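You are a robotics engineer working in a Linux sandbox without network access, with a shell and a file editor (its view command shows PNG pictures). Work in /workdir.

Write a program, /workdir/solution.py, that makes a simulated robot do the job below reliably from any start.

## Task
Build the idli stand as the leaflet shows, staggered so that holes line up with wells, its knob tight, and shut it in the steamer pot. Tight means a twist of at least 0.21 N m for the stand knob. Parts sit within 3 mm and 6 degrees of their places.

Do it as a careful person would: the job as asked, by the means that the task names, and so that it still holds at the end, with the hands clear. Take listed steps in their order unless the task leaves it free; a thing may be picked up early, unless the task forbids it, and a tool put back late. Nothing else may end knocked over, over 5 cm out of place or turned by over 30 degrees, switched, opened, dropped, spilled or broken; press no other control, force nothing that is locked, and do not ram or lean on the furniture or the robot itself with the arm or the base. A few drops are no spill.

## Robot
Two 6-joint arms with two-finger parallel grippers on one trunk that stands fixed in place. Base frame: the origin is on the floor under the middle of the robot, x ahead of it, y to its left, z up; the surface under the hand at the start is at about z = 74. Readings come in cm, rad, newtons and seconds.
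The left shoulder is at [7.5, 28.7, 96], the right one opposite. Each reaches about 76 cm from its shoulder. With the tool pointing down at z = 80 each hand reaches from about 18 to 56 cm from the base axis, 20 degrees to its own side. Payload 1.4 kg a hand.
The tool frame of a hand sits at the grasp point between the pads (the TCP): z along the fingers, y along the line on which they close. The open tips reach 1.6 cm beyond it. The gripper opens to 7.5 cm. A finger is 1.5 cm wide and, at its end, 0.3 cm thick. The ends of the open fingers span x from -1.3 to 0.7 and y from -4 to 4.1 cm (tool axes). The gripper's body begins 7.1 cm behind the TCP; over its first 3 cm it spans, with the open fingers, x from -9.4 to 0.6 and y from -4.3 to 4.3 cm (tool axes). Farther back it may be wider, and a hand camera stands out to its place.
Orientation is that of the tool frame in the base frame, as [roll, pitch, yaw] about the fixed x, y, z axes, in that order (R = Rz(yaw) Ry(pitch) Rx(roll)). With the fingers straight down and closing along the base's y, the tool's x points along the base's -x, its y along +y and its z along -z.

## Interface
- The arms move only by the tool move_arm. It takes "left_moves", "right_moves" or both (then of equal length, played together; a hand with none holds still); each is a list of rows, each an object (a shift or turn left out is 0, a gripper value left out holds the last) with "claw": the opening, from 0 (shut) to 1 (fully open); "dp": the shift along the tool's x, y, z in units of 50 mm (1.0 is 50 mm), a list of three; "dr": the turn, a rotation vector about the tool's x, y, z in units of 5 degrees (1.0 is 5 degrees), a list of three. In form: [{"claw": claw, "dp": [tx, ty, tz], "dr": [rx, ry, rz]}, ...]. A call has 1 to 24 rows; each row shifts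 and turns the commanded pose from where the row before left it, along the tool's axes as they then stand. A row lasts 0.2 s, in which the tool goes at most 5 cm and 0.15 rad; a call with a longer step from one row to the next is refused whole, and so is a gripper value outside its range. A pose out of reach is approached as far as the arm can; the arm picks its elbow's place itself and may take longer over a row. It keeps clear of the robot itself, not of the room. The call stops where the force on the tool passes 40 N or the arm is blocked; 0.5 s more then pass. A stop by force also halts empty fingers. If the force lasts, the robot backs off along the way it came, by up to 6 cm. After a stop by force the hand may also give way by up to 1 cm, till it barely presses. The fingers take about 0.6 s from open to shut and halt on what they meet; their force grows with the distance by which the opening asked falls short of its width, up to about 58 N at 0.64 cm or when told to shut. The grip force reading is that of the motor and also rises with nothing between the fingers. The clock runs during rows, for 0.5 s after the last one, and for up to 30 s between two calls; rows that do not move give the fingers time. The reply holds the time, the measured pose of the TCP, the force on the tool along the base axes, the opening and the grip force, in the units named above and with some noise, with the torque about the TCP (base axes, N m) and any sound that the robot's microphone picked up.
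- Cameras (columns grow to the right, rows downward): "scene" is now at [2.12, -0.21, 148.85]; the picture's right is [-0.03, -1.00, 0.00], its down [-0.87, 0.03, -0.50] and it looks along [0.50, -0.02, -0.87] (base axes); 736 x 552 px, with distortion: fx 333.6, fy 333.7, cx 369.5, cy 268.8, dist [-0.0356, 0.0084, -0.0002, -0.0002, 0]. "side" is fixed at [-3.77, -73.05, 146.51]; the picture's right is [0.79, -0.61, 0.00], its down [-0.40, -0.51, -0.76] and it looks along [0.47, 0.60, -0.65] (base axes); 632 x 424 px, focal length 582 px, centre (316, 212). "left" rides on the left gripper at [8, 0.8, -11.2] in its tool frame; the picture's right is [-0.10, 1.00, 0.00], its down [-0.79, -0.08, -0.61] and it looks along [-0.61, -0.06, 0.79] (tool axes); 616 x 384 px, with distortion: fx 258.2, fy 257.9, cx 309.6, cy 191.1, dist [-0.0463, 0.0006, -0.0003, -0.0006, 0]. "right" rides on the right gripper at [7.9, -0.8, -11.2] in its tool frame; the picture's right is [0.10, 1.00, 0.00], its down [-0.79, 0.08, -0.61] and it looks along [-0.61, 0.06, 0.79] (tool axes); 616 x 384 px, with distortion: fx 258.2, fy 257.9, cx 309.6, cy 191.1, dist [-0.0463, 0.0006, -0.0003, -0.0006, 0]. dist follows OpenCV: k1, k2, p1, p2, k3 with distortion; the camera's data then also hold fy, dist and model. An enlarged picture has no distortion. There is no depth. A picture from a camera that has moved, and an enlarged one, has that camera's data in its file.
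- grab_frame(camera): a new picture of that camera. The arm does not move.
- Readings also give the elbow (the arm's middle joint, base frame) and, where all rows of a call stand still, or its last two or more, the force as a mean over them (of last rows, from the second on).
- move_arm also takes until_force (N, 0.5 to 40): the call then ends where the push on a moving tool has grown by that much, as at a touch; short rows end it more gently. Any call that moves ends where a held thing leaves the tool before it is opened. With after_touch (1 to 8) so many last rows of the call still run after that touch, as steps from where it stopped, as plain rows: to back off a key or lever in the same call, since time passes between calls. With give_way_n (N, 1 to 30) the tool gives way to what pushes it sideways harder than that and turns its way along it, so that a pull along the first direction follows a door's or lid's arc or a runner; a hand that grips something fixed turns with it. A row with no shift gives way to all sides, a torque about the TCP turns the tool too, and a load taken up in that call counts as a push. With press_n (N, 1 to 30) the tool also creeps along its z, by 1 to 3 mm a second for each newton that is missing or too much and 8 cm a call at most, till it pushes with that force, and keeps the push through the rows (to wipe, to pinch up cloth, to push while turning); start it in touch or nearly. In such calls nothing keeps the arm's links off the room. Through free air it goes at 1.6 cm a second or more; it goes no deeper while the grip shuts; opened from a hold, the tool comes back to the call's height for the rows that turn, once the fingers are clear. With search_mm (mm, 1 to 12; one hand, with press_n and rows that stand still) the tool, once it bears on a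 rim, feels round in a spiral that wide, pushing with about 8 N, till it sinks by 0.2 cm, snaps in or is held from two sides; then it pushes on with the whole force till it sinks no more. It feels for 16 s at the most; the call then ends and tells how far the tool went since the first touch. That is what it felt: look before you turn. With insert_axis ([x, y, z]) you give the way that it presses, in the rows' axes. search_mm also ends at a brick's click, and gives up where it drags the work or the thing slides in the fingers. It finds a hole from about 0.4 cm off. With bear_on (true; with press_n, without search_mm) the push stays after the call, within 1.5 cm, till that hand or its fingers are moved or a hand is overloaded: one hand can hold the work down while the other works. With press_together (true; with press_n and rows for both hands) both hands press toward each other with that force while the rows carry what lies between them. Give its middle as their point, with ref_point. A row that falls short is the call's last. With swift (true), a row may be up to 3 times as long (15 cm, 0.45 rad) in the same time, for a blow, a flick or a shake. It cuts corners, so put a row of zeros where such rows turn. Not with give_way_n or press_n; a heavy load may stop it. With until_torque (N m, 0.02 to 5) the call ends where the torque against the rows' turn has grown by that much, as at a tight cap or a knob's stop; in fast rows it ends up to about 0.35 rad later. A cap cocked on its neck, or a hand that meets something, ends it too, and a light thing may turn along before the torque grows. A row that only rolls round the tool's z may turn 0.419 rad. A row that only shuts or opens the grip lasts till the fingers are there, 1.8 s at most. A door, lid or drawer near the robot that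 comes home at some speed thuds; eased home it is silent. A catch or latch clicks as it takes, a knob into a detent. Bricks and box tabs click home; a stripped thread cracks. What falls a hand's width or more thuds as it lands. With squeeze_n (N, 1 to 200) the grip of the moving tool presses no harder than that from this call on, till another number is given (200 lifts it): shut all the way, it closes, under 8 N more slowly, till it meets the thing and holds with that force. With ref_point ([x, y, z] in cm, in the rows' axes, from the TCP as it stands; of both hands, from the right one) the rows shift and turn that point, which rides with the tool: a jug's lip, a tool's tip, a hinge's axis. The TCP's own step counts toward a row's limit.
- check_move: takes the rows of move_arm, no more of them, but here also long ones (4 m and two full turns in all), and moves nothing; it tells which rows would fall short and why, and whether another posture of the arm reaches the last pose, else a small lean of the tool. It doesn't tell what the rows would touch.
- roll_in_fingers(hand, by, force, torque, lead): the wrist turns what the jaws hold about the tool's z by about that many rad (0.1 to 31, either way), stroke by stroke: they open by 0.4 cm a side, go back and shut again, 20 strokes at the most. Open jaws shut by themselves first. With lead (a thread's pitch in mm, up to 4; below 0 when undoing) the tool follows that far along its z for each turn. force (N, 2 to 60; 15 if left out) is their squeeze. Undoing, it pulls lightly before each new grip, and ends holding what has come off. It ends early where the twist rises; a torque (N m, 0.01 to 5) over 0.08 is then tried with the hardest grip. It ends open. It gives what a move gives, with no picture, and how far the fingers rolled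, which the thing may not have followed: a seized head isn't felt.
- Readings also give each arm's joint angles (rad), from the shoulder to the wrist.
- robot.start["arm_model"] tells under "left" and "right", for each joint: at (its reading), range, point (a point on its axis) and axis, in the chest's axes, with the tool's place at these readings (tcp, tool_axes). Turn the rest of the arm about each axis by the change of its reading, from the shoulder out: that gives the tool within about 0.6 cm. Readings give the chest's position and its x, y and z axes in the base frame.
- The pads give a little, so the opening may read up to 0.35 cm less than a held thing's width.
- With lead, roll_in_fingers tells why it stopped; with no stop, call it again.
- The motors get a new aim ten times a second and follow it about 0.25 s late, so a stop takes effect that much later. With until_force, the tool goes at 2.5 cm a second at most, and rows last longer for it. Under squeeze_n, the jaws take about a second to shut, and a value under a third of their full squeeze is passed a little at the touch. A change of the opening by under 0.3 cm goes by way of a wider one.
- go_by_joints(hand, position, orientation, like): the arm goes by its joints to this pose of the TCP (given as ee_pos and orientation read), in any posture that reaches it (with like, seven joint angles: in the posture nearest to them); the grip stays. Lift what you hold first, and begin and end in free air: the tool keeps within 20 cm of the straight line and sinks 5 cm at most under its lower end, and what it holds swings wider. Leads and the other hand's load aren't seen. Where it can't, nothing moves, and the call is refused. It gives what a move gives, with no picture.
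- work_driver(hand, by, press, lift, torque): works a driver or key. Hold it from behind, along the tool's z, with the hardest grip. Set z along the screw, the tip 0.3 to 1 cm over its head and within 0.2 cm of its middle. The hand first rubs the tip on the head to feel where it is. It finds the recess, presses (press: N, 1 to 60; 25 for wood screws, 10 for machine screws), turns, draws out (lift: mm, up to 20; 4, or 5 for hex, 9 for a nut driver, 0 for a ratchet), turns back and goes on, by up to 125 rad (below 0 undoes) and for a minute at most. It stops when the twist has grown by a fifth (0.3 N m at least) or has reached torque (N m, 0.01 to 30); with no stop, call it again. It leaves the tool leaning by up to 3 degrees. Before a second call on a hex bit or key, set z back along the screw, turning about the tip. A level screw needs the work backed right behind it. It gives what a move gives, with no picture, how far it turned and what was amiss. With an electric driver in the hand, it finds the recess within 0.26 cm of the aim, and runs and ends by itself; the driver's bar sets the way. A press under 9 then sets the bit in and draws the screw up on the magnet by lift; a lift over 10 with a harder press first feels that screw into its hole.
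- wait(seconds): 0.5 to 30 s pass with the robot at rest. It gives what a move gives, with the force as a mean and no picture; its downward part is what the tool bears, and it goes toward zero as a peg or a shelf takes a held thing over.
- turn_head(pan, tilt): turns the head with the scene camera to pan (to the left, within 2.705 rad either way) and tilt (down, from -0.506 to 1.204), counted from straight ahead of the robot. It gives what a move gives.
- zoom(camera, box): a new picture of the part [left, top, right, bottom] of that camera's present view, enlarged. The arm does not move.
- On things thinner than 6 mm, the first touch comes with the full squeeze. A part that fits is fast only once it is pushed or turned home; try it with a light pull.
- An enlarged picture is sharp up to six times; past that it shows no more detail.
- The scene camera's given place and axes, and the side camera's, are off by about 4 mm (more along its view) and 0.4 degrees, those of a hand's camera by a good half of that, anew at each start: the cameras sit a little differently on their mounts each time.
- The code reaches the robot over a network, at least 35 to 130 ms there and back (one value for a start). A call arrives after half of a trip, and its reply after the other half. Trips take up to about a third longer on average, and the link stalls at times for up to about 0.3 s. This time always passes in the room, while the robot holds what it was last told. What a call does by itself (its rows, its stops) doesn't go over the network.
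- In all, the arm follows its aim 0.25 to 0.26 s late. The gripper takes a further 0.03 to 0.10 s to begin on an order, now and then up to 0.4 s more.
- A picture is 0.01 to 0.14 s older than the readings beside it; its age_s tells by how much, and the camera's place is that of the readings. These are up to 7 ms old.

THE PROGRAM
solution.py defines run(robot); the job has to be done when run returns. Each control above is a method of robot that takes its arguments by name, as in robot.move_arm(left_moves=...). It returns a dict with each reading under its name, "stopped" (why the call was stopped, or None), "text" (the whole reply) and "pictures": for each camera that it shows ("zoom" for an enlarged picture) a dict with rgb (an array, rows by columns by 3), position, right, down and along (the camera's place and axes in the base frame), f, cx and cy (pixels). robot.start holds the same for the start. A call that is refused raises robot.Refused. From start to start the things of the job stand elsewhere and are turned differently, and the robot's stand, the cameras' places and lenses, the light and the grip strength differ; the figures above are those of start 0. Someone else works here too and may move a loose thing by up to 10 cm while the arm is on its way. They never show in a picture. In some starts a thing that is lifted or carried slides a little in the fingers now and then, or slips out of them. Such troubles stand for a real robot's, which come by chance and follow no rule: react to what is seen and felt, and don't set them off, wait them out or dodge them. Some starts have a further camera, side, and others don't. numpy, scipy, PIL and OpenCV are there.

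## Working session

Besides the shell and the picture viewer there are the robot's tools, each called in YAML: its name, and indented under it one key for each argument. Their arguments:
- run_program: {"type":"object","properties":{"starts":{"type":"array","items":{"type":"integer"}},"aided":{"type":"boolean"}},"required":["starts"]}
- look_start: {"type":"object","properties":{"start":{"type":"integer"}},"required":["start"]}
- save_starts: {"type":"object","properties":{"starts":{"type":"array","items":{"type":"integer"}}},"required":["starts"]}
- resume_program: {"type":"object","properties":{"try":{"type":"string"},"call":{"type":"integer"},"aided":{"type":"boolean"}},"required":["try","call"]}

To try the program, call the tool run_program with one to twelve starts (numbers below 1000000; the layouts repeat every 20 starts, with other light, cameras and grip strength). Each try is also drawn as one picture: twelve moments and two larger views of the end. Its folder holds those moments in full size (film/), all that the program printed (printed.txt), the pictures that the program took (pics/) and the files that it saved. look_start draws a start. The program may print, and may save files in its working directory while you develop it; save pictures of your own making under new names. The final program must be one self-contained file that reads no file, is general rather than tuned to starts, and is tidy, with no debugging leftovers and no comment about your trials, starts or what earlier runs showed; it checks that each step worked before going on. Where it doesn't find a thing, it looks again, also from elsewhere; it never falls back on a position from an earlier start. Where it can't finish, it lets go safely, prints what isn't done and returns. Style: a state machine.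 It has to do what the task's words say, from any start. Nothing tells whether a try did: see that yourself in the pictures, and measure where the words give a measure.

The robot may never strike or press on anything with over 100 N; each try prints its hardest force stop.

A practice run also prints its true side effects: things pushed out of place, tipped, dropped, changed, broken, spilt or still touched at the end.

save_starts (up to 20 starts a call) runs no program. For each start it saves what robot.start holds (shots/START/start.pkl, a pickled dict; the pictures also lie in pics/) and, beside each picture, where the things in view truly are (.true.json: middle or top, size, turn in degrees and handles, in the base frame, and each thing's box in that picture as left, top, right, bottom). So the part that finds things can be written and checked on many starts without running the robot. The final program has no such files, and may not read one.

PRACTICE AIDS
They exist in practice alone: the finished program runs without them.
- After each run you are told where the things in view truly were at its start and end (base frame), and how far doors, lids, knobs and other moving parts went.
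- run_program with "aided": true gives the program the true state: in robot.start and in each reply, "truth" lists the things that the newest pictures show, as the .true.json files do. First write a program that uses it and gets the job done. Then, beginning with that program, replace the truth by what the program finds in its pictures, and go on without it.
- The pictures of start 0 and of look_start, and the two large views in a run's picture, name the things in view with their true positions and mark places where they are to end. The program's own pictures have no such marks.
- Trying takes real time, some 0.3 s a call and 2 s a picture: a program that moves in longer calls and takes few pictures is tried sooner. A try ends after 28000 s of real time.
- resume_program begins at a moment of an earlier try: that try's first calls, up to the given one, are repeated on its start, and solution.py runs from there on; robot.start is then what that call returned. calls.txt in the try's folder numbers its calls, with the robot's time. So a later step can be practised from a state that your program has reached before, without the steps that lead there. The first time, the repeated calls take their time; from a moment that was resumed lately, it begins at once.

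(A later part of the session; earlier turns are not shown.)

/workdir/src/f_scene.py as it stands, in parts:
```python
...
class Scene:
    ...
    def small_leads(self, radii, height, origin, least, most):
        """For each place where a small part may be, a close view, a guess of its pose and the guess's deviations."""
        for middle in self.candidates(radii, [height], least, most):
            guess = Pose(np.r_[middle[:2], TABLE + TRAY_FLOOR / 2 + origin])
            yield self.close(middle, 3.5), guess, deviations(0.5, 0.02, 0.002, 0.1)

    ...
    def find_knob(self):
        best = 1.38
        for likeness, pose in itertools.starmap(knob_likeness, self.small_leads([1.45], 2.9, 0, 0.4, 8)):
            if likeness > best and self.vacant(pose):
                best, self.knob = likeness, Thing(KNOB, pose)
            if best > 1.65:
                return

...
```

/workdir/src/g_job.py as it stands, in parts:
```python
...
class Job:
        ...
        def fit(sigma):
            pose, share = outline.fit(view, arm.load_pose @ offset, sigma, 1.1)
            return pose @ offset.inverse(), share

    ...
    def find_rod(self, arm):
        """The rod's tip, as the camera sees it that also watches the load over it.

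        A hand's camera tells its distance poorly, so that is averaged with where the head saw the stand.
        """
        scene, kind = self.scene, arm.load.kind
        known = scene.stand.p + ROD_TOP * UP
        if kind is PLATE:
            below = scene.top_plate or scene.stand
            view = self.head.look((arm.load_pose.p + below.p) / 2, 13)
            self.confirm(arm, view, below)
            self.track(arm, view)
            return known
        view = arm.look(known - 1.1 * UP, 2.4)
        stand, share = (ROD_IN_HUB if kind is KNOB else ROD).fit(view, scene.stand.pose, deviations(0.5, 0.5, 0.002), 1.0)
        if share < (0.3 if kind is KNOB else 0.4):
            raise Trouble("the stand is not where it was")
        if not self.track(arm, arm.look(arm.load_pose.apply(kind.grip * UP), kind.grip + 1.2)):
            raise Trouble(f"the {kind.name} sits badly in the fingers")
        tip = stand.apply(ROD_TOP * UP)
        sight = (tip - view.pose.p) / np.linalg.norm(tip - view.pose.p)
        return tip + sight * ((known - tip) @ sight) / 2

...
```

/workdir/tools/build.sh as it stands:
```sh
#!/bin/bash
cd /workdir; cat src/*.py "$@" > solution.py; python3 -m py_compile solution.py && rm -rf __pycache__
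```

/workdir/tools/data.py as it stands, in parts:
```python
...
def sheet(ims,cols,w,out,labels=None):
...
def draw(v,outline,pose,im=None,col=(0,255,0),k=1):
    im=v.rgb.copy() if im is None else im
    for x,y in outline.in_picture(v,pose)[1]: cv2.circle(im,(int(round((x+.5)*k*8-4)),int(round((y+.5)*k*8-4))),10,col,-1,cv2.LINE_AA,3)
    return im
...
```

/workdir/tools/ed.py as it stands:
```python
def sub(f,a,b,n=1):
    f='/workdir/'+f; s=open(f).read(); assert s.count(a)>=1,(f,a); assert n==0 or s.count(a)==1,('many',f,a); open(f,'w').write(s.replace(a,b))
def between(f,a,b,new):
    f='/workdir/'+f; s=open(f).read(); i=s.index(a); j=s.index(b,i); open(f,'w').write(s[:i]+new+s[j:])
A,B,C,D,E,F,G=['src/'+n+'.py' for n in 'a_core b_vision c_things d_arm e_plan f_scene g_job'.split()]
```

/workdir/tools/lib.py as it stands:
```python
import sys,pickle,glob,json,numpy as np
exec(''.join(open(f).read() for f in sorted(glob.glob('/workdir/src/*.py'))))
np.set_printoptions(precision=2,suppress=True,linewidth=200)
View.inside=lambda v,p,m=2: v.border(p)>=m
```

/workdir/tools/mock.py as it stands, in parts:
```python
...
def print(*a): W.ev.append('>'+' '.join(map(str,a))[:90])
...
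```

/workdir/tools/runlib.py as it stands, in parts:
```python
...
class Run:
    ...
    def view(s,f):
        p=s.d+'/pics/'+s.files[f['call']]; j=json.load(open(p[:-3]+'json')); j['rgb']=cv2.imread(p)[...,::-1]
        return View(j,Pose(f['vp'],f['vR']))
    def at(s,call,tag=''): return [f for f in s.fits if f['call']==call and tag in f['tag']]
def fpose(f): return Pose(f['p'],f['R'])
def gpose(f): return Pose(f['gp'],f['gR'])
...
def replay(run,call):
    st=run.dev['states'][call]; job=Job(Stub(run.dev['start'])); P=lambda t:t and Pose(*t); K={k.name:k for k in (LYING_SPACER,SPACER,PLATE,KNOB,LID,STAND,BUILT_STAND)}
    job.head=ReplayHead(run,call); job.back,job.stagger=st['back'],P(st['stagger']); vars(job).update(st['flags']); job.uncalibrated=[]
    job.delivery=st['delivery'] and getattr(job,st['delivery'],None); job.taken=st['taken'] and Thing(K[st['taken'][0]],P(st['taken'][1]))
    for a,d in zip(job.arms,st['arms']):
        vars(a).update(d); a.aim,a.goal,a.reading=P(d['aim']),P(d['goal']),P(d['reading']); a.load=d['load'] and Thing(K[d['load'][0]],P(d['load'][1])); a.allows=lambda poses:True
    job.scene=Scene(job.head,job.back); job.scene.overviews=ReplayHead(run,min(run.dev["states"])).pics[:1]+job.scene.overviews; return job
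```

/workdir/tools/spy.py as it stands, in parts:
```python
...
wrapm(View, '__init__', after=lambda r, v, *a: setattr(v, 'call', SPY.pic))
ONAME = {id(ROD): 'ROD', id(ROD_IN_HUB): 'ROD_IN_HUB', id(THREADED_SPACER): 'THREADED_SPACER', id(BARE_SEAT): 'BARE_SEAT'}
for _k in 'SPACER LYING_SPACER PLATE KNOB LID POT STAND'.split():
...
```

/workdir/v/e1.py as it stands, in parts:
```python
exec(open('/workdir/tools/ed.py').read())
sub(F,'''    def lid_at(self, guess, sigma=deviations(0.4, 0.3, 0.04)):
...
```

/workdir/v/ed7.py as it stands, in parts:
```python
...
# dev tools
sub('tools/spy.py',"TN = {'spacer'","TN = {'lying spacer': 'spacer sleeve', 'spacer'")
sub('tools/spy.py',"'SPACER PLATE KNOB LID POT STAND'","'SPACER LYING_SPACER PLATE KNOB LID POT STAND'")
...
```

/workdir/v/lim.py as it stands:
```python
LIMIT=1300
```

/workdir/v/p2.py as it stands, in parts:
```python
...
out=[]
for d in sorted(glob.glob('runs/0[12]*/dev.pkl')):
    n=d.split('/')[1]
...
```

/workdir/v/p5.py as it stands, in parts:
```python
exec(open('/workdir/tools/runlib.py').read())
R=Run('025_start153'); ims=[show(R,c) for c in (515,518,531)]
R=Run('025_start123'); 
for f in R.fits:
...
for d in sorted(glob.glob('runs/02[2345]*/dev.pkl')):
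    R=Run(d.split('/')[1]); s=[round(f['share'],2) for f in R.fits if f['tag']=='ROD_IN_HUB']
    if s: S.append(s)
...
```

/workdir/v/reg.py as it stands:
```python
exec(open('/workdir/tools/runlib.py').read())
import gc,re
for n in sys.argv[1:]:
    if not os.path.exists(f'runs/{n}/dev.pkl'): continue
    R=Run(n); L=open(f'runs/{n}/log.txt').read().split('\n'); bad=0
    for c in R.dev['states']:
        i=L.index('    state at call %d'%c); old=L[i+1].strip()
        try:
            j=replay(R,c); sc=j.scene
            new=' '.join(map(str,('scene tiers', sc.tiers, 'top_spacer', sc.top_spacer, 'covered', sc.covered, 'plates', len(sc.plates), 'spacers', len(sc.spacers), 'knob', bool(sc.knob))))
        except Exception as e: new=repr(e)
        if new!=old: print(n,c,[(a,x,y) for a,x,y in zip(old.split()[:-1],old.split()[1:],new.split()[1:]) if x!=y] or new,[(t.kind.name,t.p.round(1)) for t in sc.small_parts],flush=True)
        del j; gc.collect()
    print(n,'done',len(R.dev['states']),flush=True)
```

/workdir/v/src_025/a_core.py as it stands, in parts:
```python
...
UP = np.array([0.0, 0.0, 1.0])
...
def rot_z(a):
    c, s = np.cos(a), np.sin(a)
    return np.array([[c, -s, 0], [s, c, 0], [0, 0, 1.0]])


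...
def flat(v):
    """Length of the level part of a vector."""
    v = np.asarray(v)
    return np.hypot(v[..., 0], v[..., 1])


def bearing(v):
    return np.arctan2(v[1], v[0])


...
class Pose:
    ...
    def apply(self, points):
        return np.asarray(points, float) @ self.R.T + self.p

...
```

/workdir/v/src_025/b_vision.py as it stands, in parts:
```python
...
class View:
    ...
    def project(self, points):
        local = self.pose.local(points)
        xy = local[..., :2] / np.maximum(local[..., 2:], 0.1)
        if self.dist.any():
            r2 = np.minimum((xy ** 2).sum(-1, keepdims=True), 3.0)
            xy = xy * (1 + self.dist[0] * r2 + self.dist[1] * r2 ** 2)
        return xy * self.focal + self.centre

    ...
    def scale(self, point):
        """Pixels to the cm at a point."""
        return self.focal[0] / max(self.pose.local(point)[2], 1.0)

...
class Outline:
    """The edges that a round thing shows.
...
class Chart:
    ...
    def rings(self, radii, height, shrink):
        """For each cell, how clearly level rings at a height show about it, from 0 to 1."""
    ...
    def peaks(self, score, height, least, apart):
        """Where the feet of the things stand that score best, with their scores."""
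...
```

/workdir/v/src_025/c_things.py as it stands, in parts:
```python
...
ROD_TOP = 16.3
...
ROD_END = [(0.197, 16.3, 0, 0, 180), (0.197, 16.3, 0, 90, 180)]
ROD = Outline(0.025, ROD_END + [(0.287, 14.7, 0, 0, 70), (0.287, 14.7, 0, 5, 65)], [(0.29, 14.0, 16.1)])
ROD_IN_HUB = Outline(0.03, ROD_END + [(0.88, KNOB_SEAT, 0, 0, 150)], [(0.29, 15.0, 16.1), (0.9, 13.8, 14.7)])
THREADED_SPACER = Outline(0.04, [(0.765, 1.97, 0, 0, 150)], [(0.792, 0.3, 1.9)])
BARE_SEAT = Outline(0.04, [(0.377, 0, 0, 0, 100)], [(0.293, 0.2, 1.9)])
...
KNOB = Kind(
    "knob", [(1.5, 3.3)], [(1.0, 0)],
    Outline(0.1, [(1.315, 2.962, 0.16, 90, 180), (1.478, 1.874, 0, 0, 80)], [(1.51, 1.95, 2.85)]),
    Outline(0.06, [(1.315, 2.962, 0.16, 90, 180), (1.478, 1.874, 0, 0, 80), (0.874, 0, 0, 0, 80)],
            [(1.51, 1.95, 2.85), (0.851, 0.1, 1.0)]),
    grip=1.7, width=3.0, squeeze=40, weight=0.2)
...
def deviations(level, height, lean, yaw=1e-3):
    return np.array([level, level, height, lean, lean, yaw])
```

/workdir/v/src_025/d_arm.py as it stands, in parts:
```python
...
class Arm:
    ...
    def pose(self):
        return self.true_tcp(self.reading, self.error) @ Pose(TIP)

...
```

View /workdir/v/p5.png

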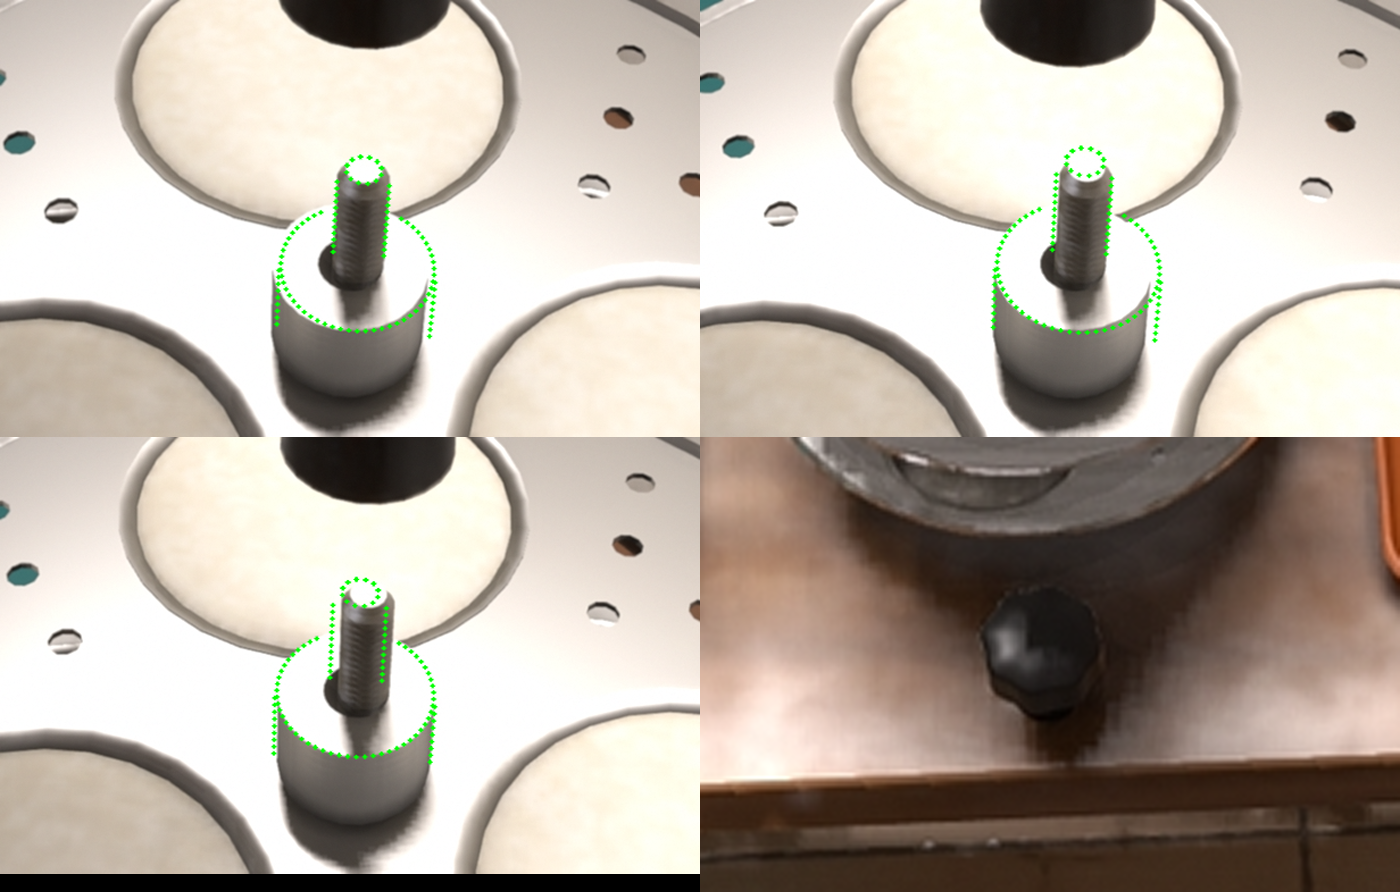

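```bash
cd /workdir && cat > v/p6.py <<'E'
exec(open('/workdir/tools/runlib.py').read())
import glob
TIPO=Outline(0.025, ROD_END, [(0.29, 15.0, 16.1)])
TIP2=Outline(0.025, ROD_END, [(0.29, 15.0, 16.1)]*2)
ims=[];lab=[]
for d in sorted(glob.glob('runs/0[12]*/dev.pkl')):
    n=d.split('/')[1]; R=Run(n)
    if R.n[0]!=R.n[1]: continue
    for f in [f for f in R.fits if f['tag']=='ROD_IN_HUB'][:3]:
        v=R.view(f); g=gpose(f)
        out=[]
        for o in (TIPO,TIP2):
            p,s=o.fit(v,g,f['sigma'],1.0); dd=v.project(p.apply(ROD_TOP*UP))-v.project(fpose(f).apply(ROD_TOP*UP)); 
            out.append('%.2f d %.2f dz %.2f'%(s,np.hypot(*dd)/v.scale(p.apply(ROD_TOP*UP)),p.p[2]-f['p'][2]))
        print(n,f['call'],'%.2f'%f['share'],out)
R=Run('025_start123'); j=replay(R,469); sc=j.scene
pk=sc.chart.peaks(sc.chart.rings([1.45],2.9,2),2.9,0.2,2.5)
print([(round(s,2),p[:2].round(0)) for s,p in pk[:25]], [(k,s) for k,(s,p) in enumerate(pk) if flat(p-[37.8,3.4,74])<1.5])
E
python3 v/p6.py
```

```text
019_start41 367 0.47 ['0.48 d 0.21 dz -0.04', '0.51 d 0.21 dz -0.11']
019_start43 680 0.80 ['0.73 d 0.16 dz -0.41', '0.82 d 0.16 dz -0.43']
019_start44 451 0.64 ['0.96 d 0.02 dz -0.39', '0.94 d 0.02 dz -0.37']
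019_start46 354 0.57 ['0.88 d 0.10 dz -0.26', '0.93 d 0.10 dz -0.26']
019_start46 360 0.57 ['0.94 d 0.10 dz -0.26', '0.94 d 0.10 dz -0.28']
019_start46 366 0.57 ['0.96 d 0.10 dz -0.25', '0.97 d 0.10 dz -0.27']
019_start47 406 0.42 ['0.83 d 0.03 dz -0.38', '0.86 d 0.03 dz -0.37']
019_start47 412 0.42 ['0.67 d 0.20 dz -0.54', '0.72 d 0.20 dz -0.53']
019_start47 418 0.57 ['0.62 d 0.19 dz -0.39', '0.90 d 0.07 dz -0.25']
022_start63 449 0.55 ['0.83 d 0.11 dz -0.35', '0.86 d 0.11 dz -0.36']
022_start65 474 0.63 ['0.92 d 0.08 dz -0.23', '0.94 d 0.08 dz -0.23']
022_start66 334 0.55 ['0.94 d 0.06 dz -0.17', '0.96 d 0.06 dz -0.18']
022_start66 340 0.56 ['0.88 d 0.05 dz -0.21', '0.96 d 0.05 dz -0.20']
022_start66 346 0.54 ['0.96 d 0.05 dz -0.20', '0.97 d 0.05 dz -0.21']
022_start67 325 0.56 ['0.73 d 0.21 dz -0.33', '0.78 d 0.21 dz -0.33']
022_start76 422 0.88 ['0.94 d 0.01 dz -0.16', '0.95 d 0.01 dz -0.16']
024_start102 459 0.65 ['0.98 d 0.02 dz -0.10', '0.99 d 0.02 dz -0.11']
024_start104 444 0.71 ['0.88 d 0.01 dz -0.19', '0.89 d 0.01 dz -0.21']
024_start110 353 0.41 ['0.75 d 0.00 dz -0.22', '0.82 d 0.00 dz -0.22']
024_start115 368 0.58 ['0.92 d 0.01 dz -0.47', '0.93 d 0.01 dz -0.45']
024_start115 374 0.59 ['0.90 d 0.01 dz -0.48', '0.96 d 0.01 dz -0.50']
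024_start115 435 0.85 ['0.85 d 0.01 dz -0.19', '0.88 d 0.01 dz -0.20']
024_start119 500 0.64 ['0.88 d 0.07 dz -0.24', '0.94 d 0.07 dz -0.24']
024_start119 506 0.57 ['0.92 d 0.07 dz -0.21', '0.95 d 0.07 dz -0.21']
024_start119 512 0.58 ['0.94 d 0.07 dz -0.20', '0.96 d 0.07 dz -0.21']
024_start133 520 0.36 ['0.75 d 0.00 dz 0.14', '0.82 d 0.00 dz 0.12']
025_start120 424 0.59 ['0.94 d 0.02 dz -0.33', '0.96 d 0.02 dz -0.34']
025_start120 427 0.55 ['0.94 d 0.03 dz -0.31', '0.96 d 0.03 dz -0.32']
025_start121 477 0.42 ['0.96 d 0.00 dz -0.12', '0.97 d 0.00 dz -0.14']
025_start121 480 0.44 ['0.96 d 0.00 dz -0.04', '0.97 d 0.00 dz -0.05']
025_start121 483 0.46 ['1.00 d 0.00 dz -0.06', '1.00 d 0.00 dz -0.08']
025_start123 530 0.79 ['0.90 d 0.01 dz -0.18', '0.93 d 0.01 dz -0.19']
025_start125 400 0.67 ['0.92 d 0.08 dz -0.21', '0.94 d 0.08 dz -0.21']
025_start125 403 0.67 ['0.92 d 0.08 dz -0.21', '0.94 d 0.08 dz -0.22']
025_start126 384 0.59 ['0.88 d 0.06 dz -0.23', '0.90 d 0.05 dz -0.26']
025_start126 387 0.61 ['0.90 d 0.05 dz -0.24', '0.93 d 0.05 dz -0.26']
025_start127 370 0.59 ['0.75 d 0.21 dz -0.37', '0.76 d 0.21 dz -0.35']
025_start127 373 0.59 ['0.71 d 0.21 dz -0.35', '0.80 d 0.21 dz -0.39']
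025_start129 376 0.88 ['0.92 d 0.01 dz -0.24', '0.95 d 0.01 dz -0.24']
025_start129 379 0.83 ['0.92 d 0.01 dz -0.24', '0.94 d 0.01 dz -0.25']
025_start129 382 0.83 ['0.83 d 0.01 dz -0.25', '0.85 d 0.01 dz -0.26']
025_start132 468 0.59 ['0.94 d 0.09 dz -0.22', '0.96 d 0.09 dz -0.23']
025_start132 471 0.62 ['0.92 d 0.09 dz -0.19', '0.95 d 0.09 dz -0.21']
025_start134 407 0.83 ['0.88 d 0.01 dz -0.29', '0.89 d 0.01 dz -0.28']
025_start134 410 0.83 ['0.88 d 0.01 dz -0.29', '0.90 d 0.01 dz -0.29']
025_start134 413 0.84 ['0.90 d 0.01 dz -0.29', '0.91 d 0.01 dz -0.29']
025_start136 451 0.49 ['0.90 d 0.06 dz -0.30', '0.93 d 0.06 dz -0.31']
025_start136 454 0.50 ['0.87 d 0.06 dz -0.34', '0.90 d 0.06 dz -0.33']
025_start138 401 0.78 ['0.90 d 0.04 dz -0.23', '0.90 d 0.04 dz -0.26']
025_start138 404 0.74 ['0.83 d 0.04 dz -0.25', '0.85 d 0.04 dz -0.27']
025_start138 407 0.75 ['0.88 d 0.03 dz -0.41', '0.86 d 0.03 dz -0.41']
025_start153 515 0.38 ['0.77 d 0.00 dz -0.15', '0.85 d 0.00 dz -0.17']
025_start153 518 0.25 ['0.77 d 0.08 dz -0.89', '0.85 d 0.08 dz -0.90']
025_start153 531 0.40 ['0.77 d 0.09 dz -0.32', '0.85 d 0.09 dz -0.34']
[(np.float32(0.72), array([ 54., -41.])), (np.float32(0.57), array([91., 29.])), (np.float32(0.51), array([ 94., -53.])), (np.float32(0.51), array([85., 20.])), (np.float32(0.51), array([32., 54.])), (np.float32(0.49), array([ 52., -40.])), (np.float32(0.48), array([94.,  2.])), (np.float32(0.48), array([ 93., -13.])), (np.float32(0.46), array([ 33., -38.])), (np.float32(0.46), array([17., 50.])), (np.float32(0.45), array([79., 19.])), (np.float32(0.45), array([91., 38.])), (np.float32(0.43), array([ 14., -56.])), (np.float32(0.42), array([88., 18.])), (np.float32(0.42), array([ 66., -10.])), (np.float32(0.42), array([89., 24.])), (np.float32(0.41), array([21.,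 52.])), (np.float32(0.41), array([26., 26.])), (np.float32(0.4), array([ 10., -36.])), (np.float32(0.39), array([32., 37.])), (np.float32(0.39), array([38.,  3.])), (np.float32(0.38), array([17., 55.])), (np.float32(0.38), array([32., 32.])), (np.float32(0.38), array([ 95., -30.])), (np.float32(0.38), array([ 92., -17.]))] [(20, np.float32(0.3923911))]
```

```bash
cd /workdir && cat > v/p7.py <<'E'
exec(open('/workdir/tools/runlib.py').read())
TIPO=Outline(0.025, ROD_END, [(0.29, 15.0, 16.1)]*2)
ims=[];lab=[]
for n,c in [('019_start41',367),('019_start43',680),('019_start47',412),('022_start67',325),('025_start127',370),('022_start63',449),('025_start153',531),('025_start132',468)]:
    R=Run(n); f=R.at(c,'ROD_IN_HUB')[0]; v=R.view(f); p,s=TIPO.fit(v,gpose(f),f['sigma'],1.0)
    px=v.project(p.apply(15.5*UP)); k=3
    im=cv2.resize(v.rgb,None,fx=k,fy=k,interpolation=cv2.INTER_CUBIC); draw(v,ROD_IN_HUB,fpose(f),im,(255,0,0),k); draw(v,TIPO,p,im,(0,255,0),k)
    ims.append(cv2.getRectSubPix(im,(400,520),tuple(map(float,px*k)))[::-1,::-1]); lab.append(n)
sheet(ims,4,400,'v/p5.png',lab)
E
python3 v/p7.py
```

```text
(no output)
```

View /workdir/v/p5.png

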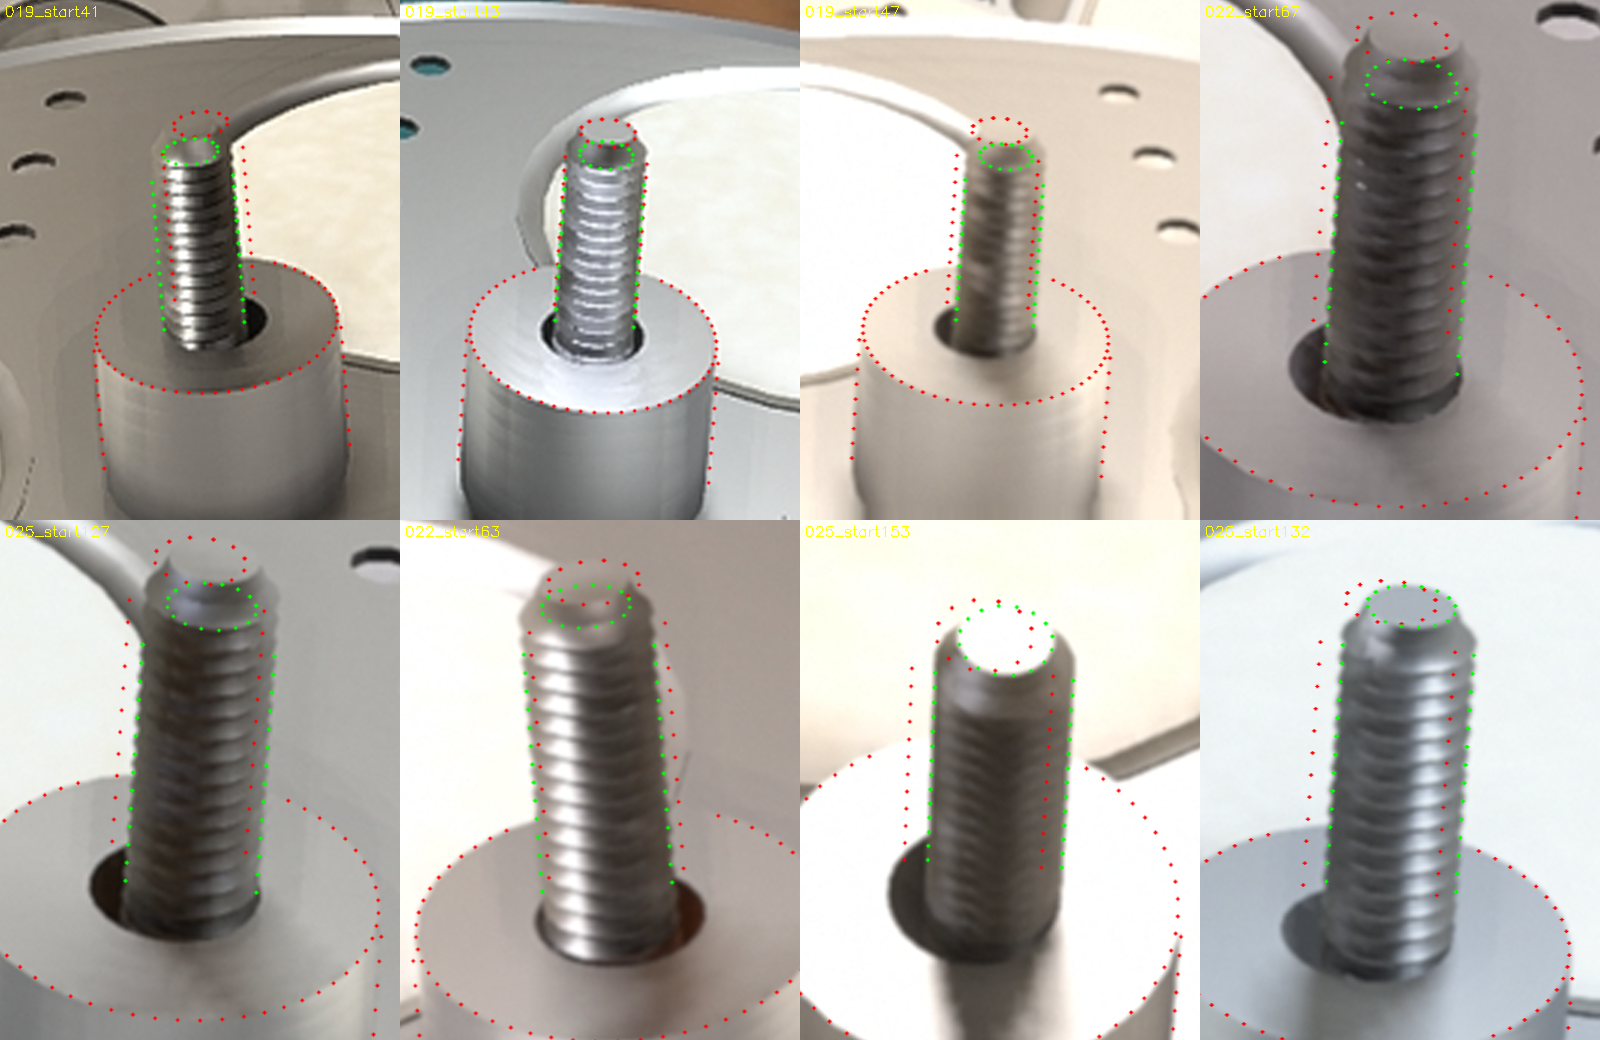

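```bash
cd /workdir && cat > v/p7.py <<'E'
exec(open('/workdir/tools/runlib.py').read())
TIPO=Outline(0.025, ROD_END, [(0.29, 15.0, 16.1)]*2)
ims=[];lab=[]
for d in sorted(glob.glob('runs/0[12]*/dev.pkl')):
    n=d.split('/')[1]; R=Run(n)
    if R.n[0]!=R.n[1]: continue
    for f in [f for f in R.fits if f['tag']=='ROD_IN_HUB'][:3 if '153' in n else 1]:
        v=R.view(f); p,s=TIPO.fit(v,fpose(f),deviations(0.1,0.02,0.002),0.08)
        px=v.project(p.apply(15.9*UP)); k=200/v.scale(p.apply(15.9*UP))
        im=cv2.resize(v.rgb,None,fx=k,fy=k,interpolation=cv2.INTER_CUBIC); draw(v,TIPO,p,im,(0,255,0),k)
        ims.append(cv2.getRectSubPix(im,(200,260),tuple(map(float,px*k)))[::-1,::-1]); lab.append('%.2f %.2f %.2f'%(f['share'],s,flat(p.p-f['p'])))
sheet(ims,8,200,'v/p5.png',lab)
E
python3 v/p7.py
```

```text
(no output)
```

View /workdir/v/p5.png

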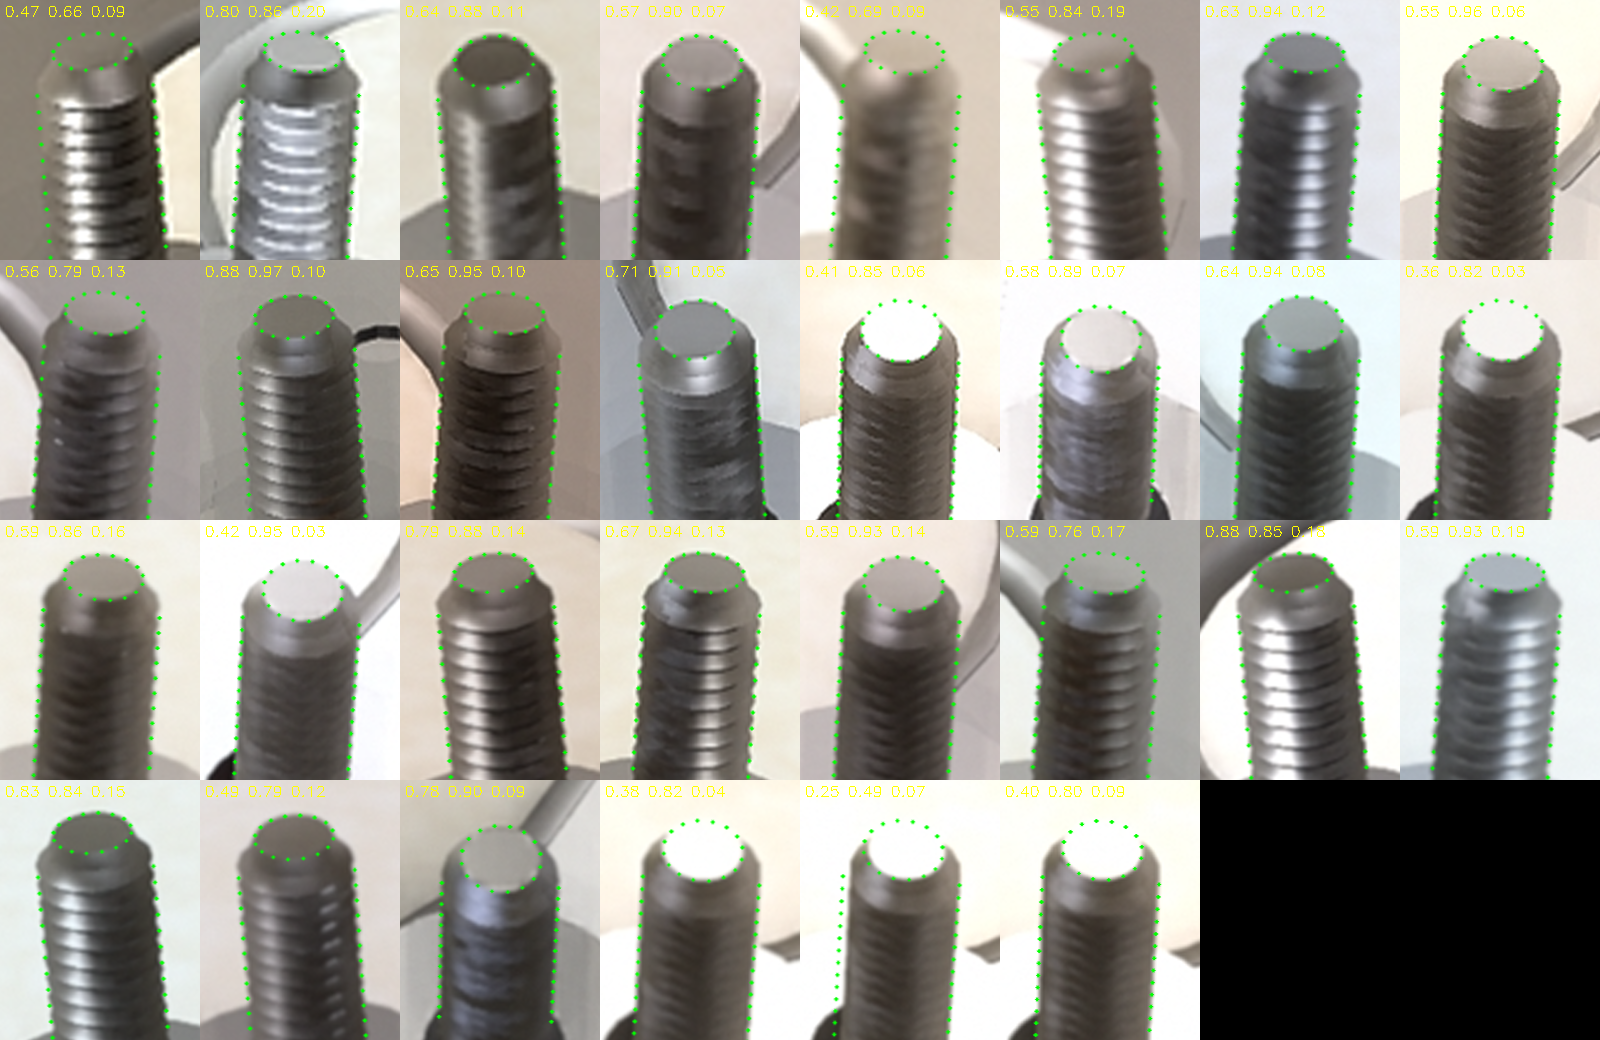

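```bash
cd /workdir && cat > v/p8.py <<'E'
exec(open('/workdir/tools/runlib.py').read())
for r in (0.29,0.283,0.278):
  TIPO=Outline(0.025, ROD_END, [(r, 15.0, 16.1)]*2); out=[]
  for d in sorted(glob.glob('runs/02*/dev.pkl')):
    n=d.split('/')[1]; R=Run(n)
    if R.n[0]!=R.n[1]: continue
    for f in [f for f in R.fits if f['tag']=='ROD_IN_HUB'][:1]:
        v=R.view(f); p,s=TIPO.fit(v,fpose(f),deviations(0.1,0.02,0.002),0.08)
        t=fpose(f).apply(ROD_TOP*UP); dd=p.apply(ROD_TOP*UP)-t; a=bearing(t-v.pose.p); out.append(np.r_[rot_z(-a)@dd,s])
  print(r,np.mean(out,0),np.std(out,0))
E
python3 v/p8.py
```

```text
0.29 [ 0.1  -0.01 -0.06  0.88] [0.05 0.04 0.03 0.06]
0.283 [ 0.01 -0.01 -0.    0.9 ] [0.05 0.04 0.03 0.06]
0.278 [-0.06 -0.01  0.04  0.87] [0.04 0.04 0.02 0.09]
```

```bash
cd /workdir && cat > v/e2.py <<'E'
exec(open('/workdir/tools/ed.py').read())
sub(C,'''THREADED_SPACER = ''','''ROD_TIP = Outline(0.025, ROD_END, [(0.283, 15.0, 16.1)] * 2)
THREADED_SPACER = ''')
sub(G,'''        if share < (0.3 if kind is KNOB else 0.4):
''','''        if kind is KNOB:  # the hub is easier to find, but has play on the rod
            stand, share = ROD_TIP.fit(view, stand, deviations(0.1, 0.02, 0.002), 0.08)
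        if share < 0.4:
''')
sub(F,"self.small_leads([1.45], 2.9, 0, 0.4, 8)","self.small_leads([1.45], 2.9, 0, 0.33, 10)")
sub('tools/spy.py',"ONAME = {id(ROD): 'ROD',","ONAME = {id(ROD): 'ROD', id(ROD_TIP): 'ROD_TIP',")
E
python3 v/e2.py; tools/build.sh v/lim.py tools/spy.py; (timeout 570 python3 v/reg.py 025_start132 025_start136 025_start123 025_start120 025_start121 > v/r1.txt &  timeout 570 python3 v/reg.py 025_start153 025_start126 025_start127 025_start129 025_start138 025_start134 > v/r2.txt; wait); cut -c1-220 v/r1.txt v/r2.txt
```

```text
025_start132 626 [('tiers', '0', '4'), ('covered', 'True', 'False'), ('knob', 'True', 'False')] []
025_start132 654 [('tiers', '0', '4'), ('covered', 'True', 'False'), ('knob', 'True', 'False')] []
025_start132 677 [('tiers', '0', '4'), ('covered', 'True', 'False'), ('knob', 'True', 'False')] []
025_start132 700 [('tiers', '0', '4'), ('covered', 'True', 'False'), ('knob', 'True', 'False')] []
025_start132 725 [('tiers', '0', '4'), ('covered', 'True', 'False'), ('knob', 'True', 'False')] []
025_start132 748 [('tiers', '0', '4'), ('covered', 'True', 'False'), ('knob', 'True', 'False')] []
025_start132 770 [('tiers', '0', '4'), ('covered', 'True', 'False'), ('knob', 'True', 'False')] []
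025_start132 793 [('tiers', '0', '4'), ('covered', 'True', 'False'), ('knob', 'True', 'False')] []
025_start132 done 21
025_start136 660 [('tiers', '0', '4'), ('covered', 'True', 'False'), ('knob', 'True', 'False')] []
025_start136 done 20
025_start123 469 [('knob', 'False', 'True')] [('knob', array([37.9,  3.5, 74.2]))]
025_start123 done 19
025_start120 done 18
025_start121 done 15
025_start153 done 19
025_start126 done 15
025_start127 done 14
025_start129 done 14
025_start138 done 13
025_start134 done 14
```

```bash
cd /workdir && timeout 500 python3 tools/mock.py 2 12 2>&1 | tail -8 | cut -c1-200; rm -rf v/src_026; cp -r src v/src_026; cat v/lim.py; df -h /workdir | tail -1
```

```text
2  sim 702 cpu 11 stroke ('r', 180, 16) rspace t47 drop2.8 | rplate t47 drop1.5 | rspace t47 drop0.1 | rplate t40 drop0.1 | rspace t33 drop0.1 | rplate t33 drop0.1 | rspace t25 drop0.1 | lplate t47 dr
12  sim 733 cpu 12 stroke ('l', 180, 6) rlid t6 drop-0.1 ASIDE[ 38. -35.] | lspace t47 drop2.8 | lplate t47 drop1.5 | lspace t47 drop0.1 | lplate t40 drop0.1 | rspace t25 drop0.1 | lplate t16 drop0.1 
LIMIT=1300
/dev/vda        252G  8.3G   73G  11% /
```

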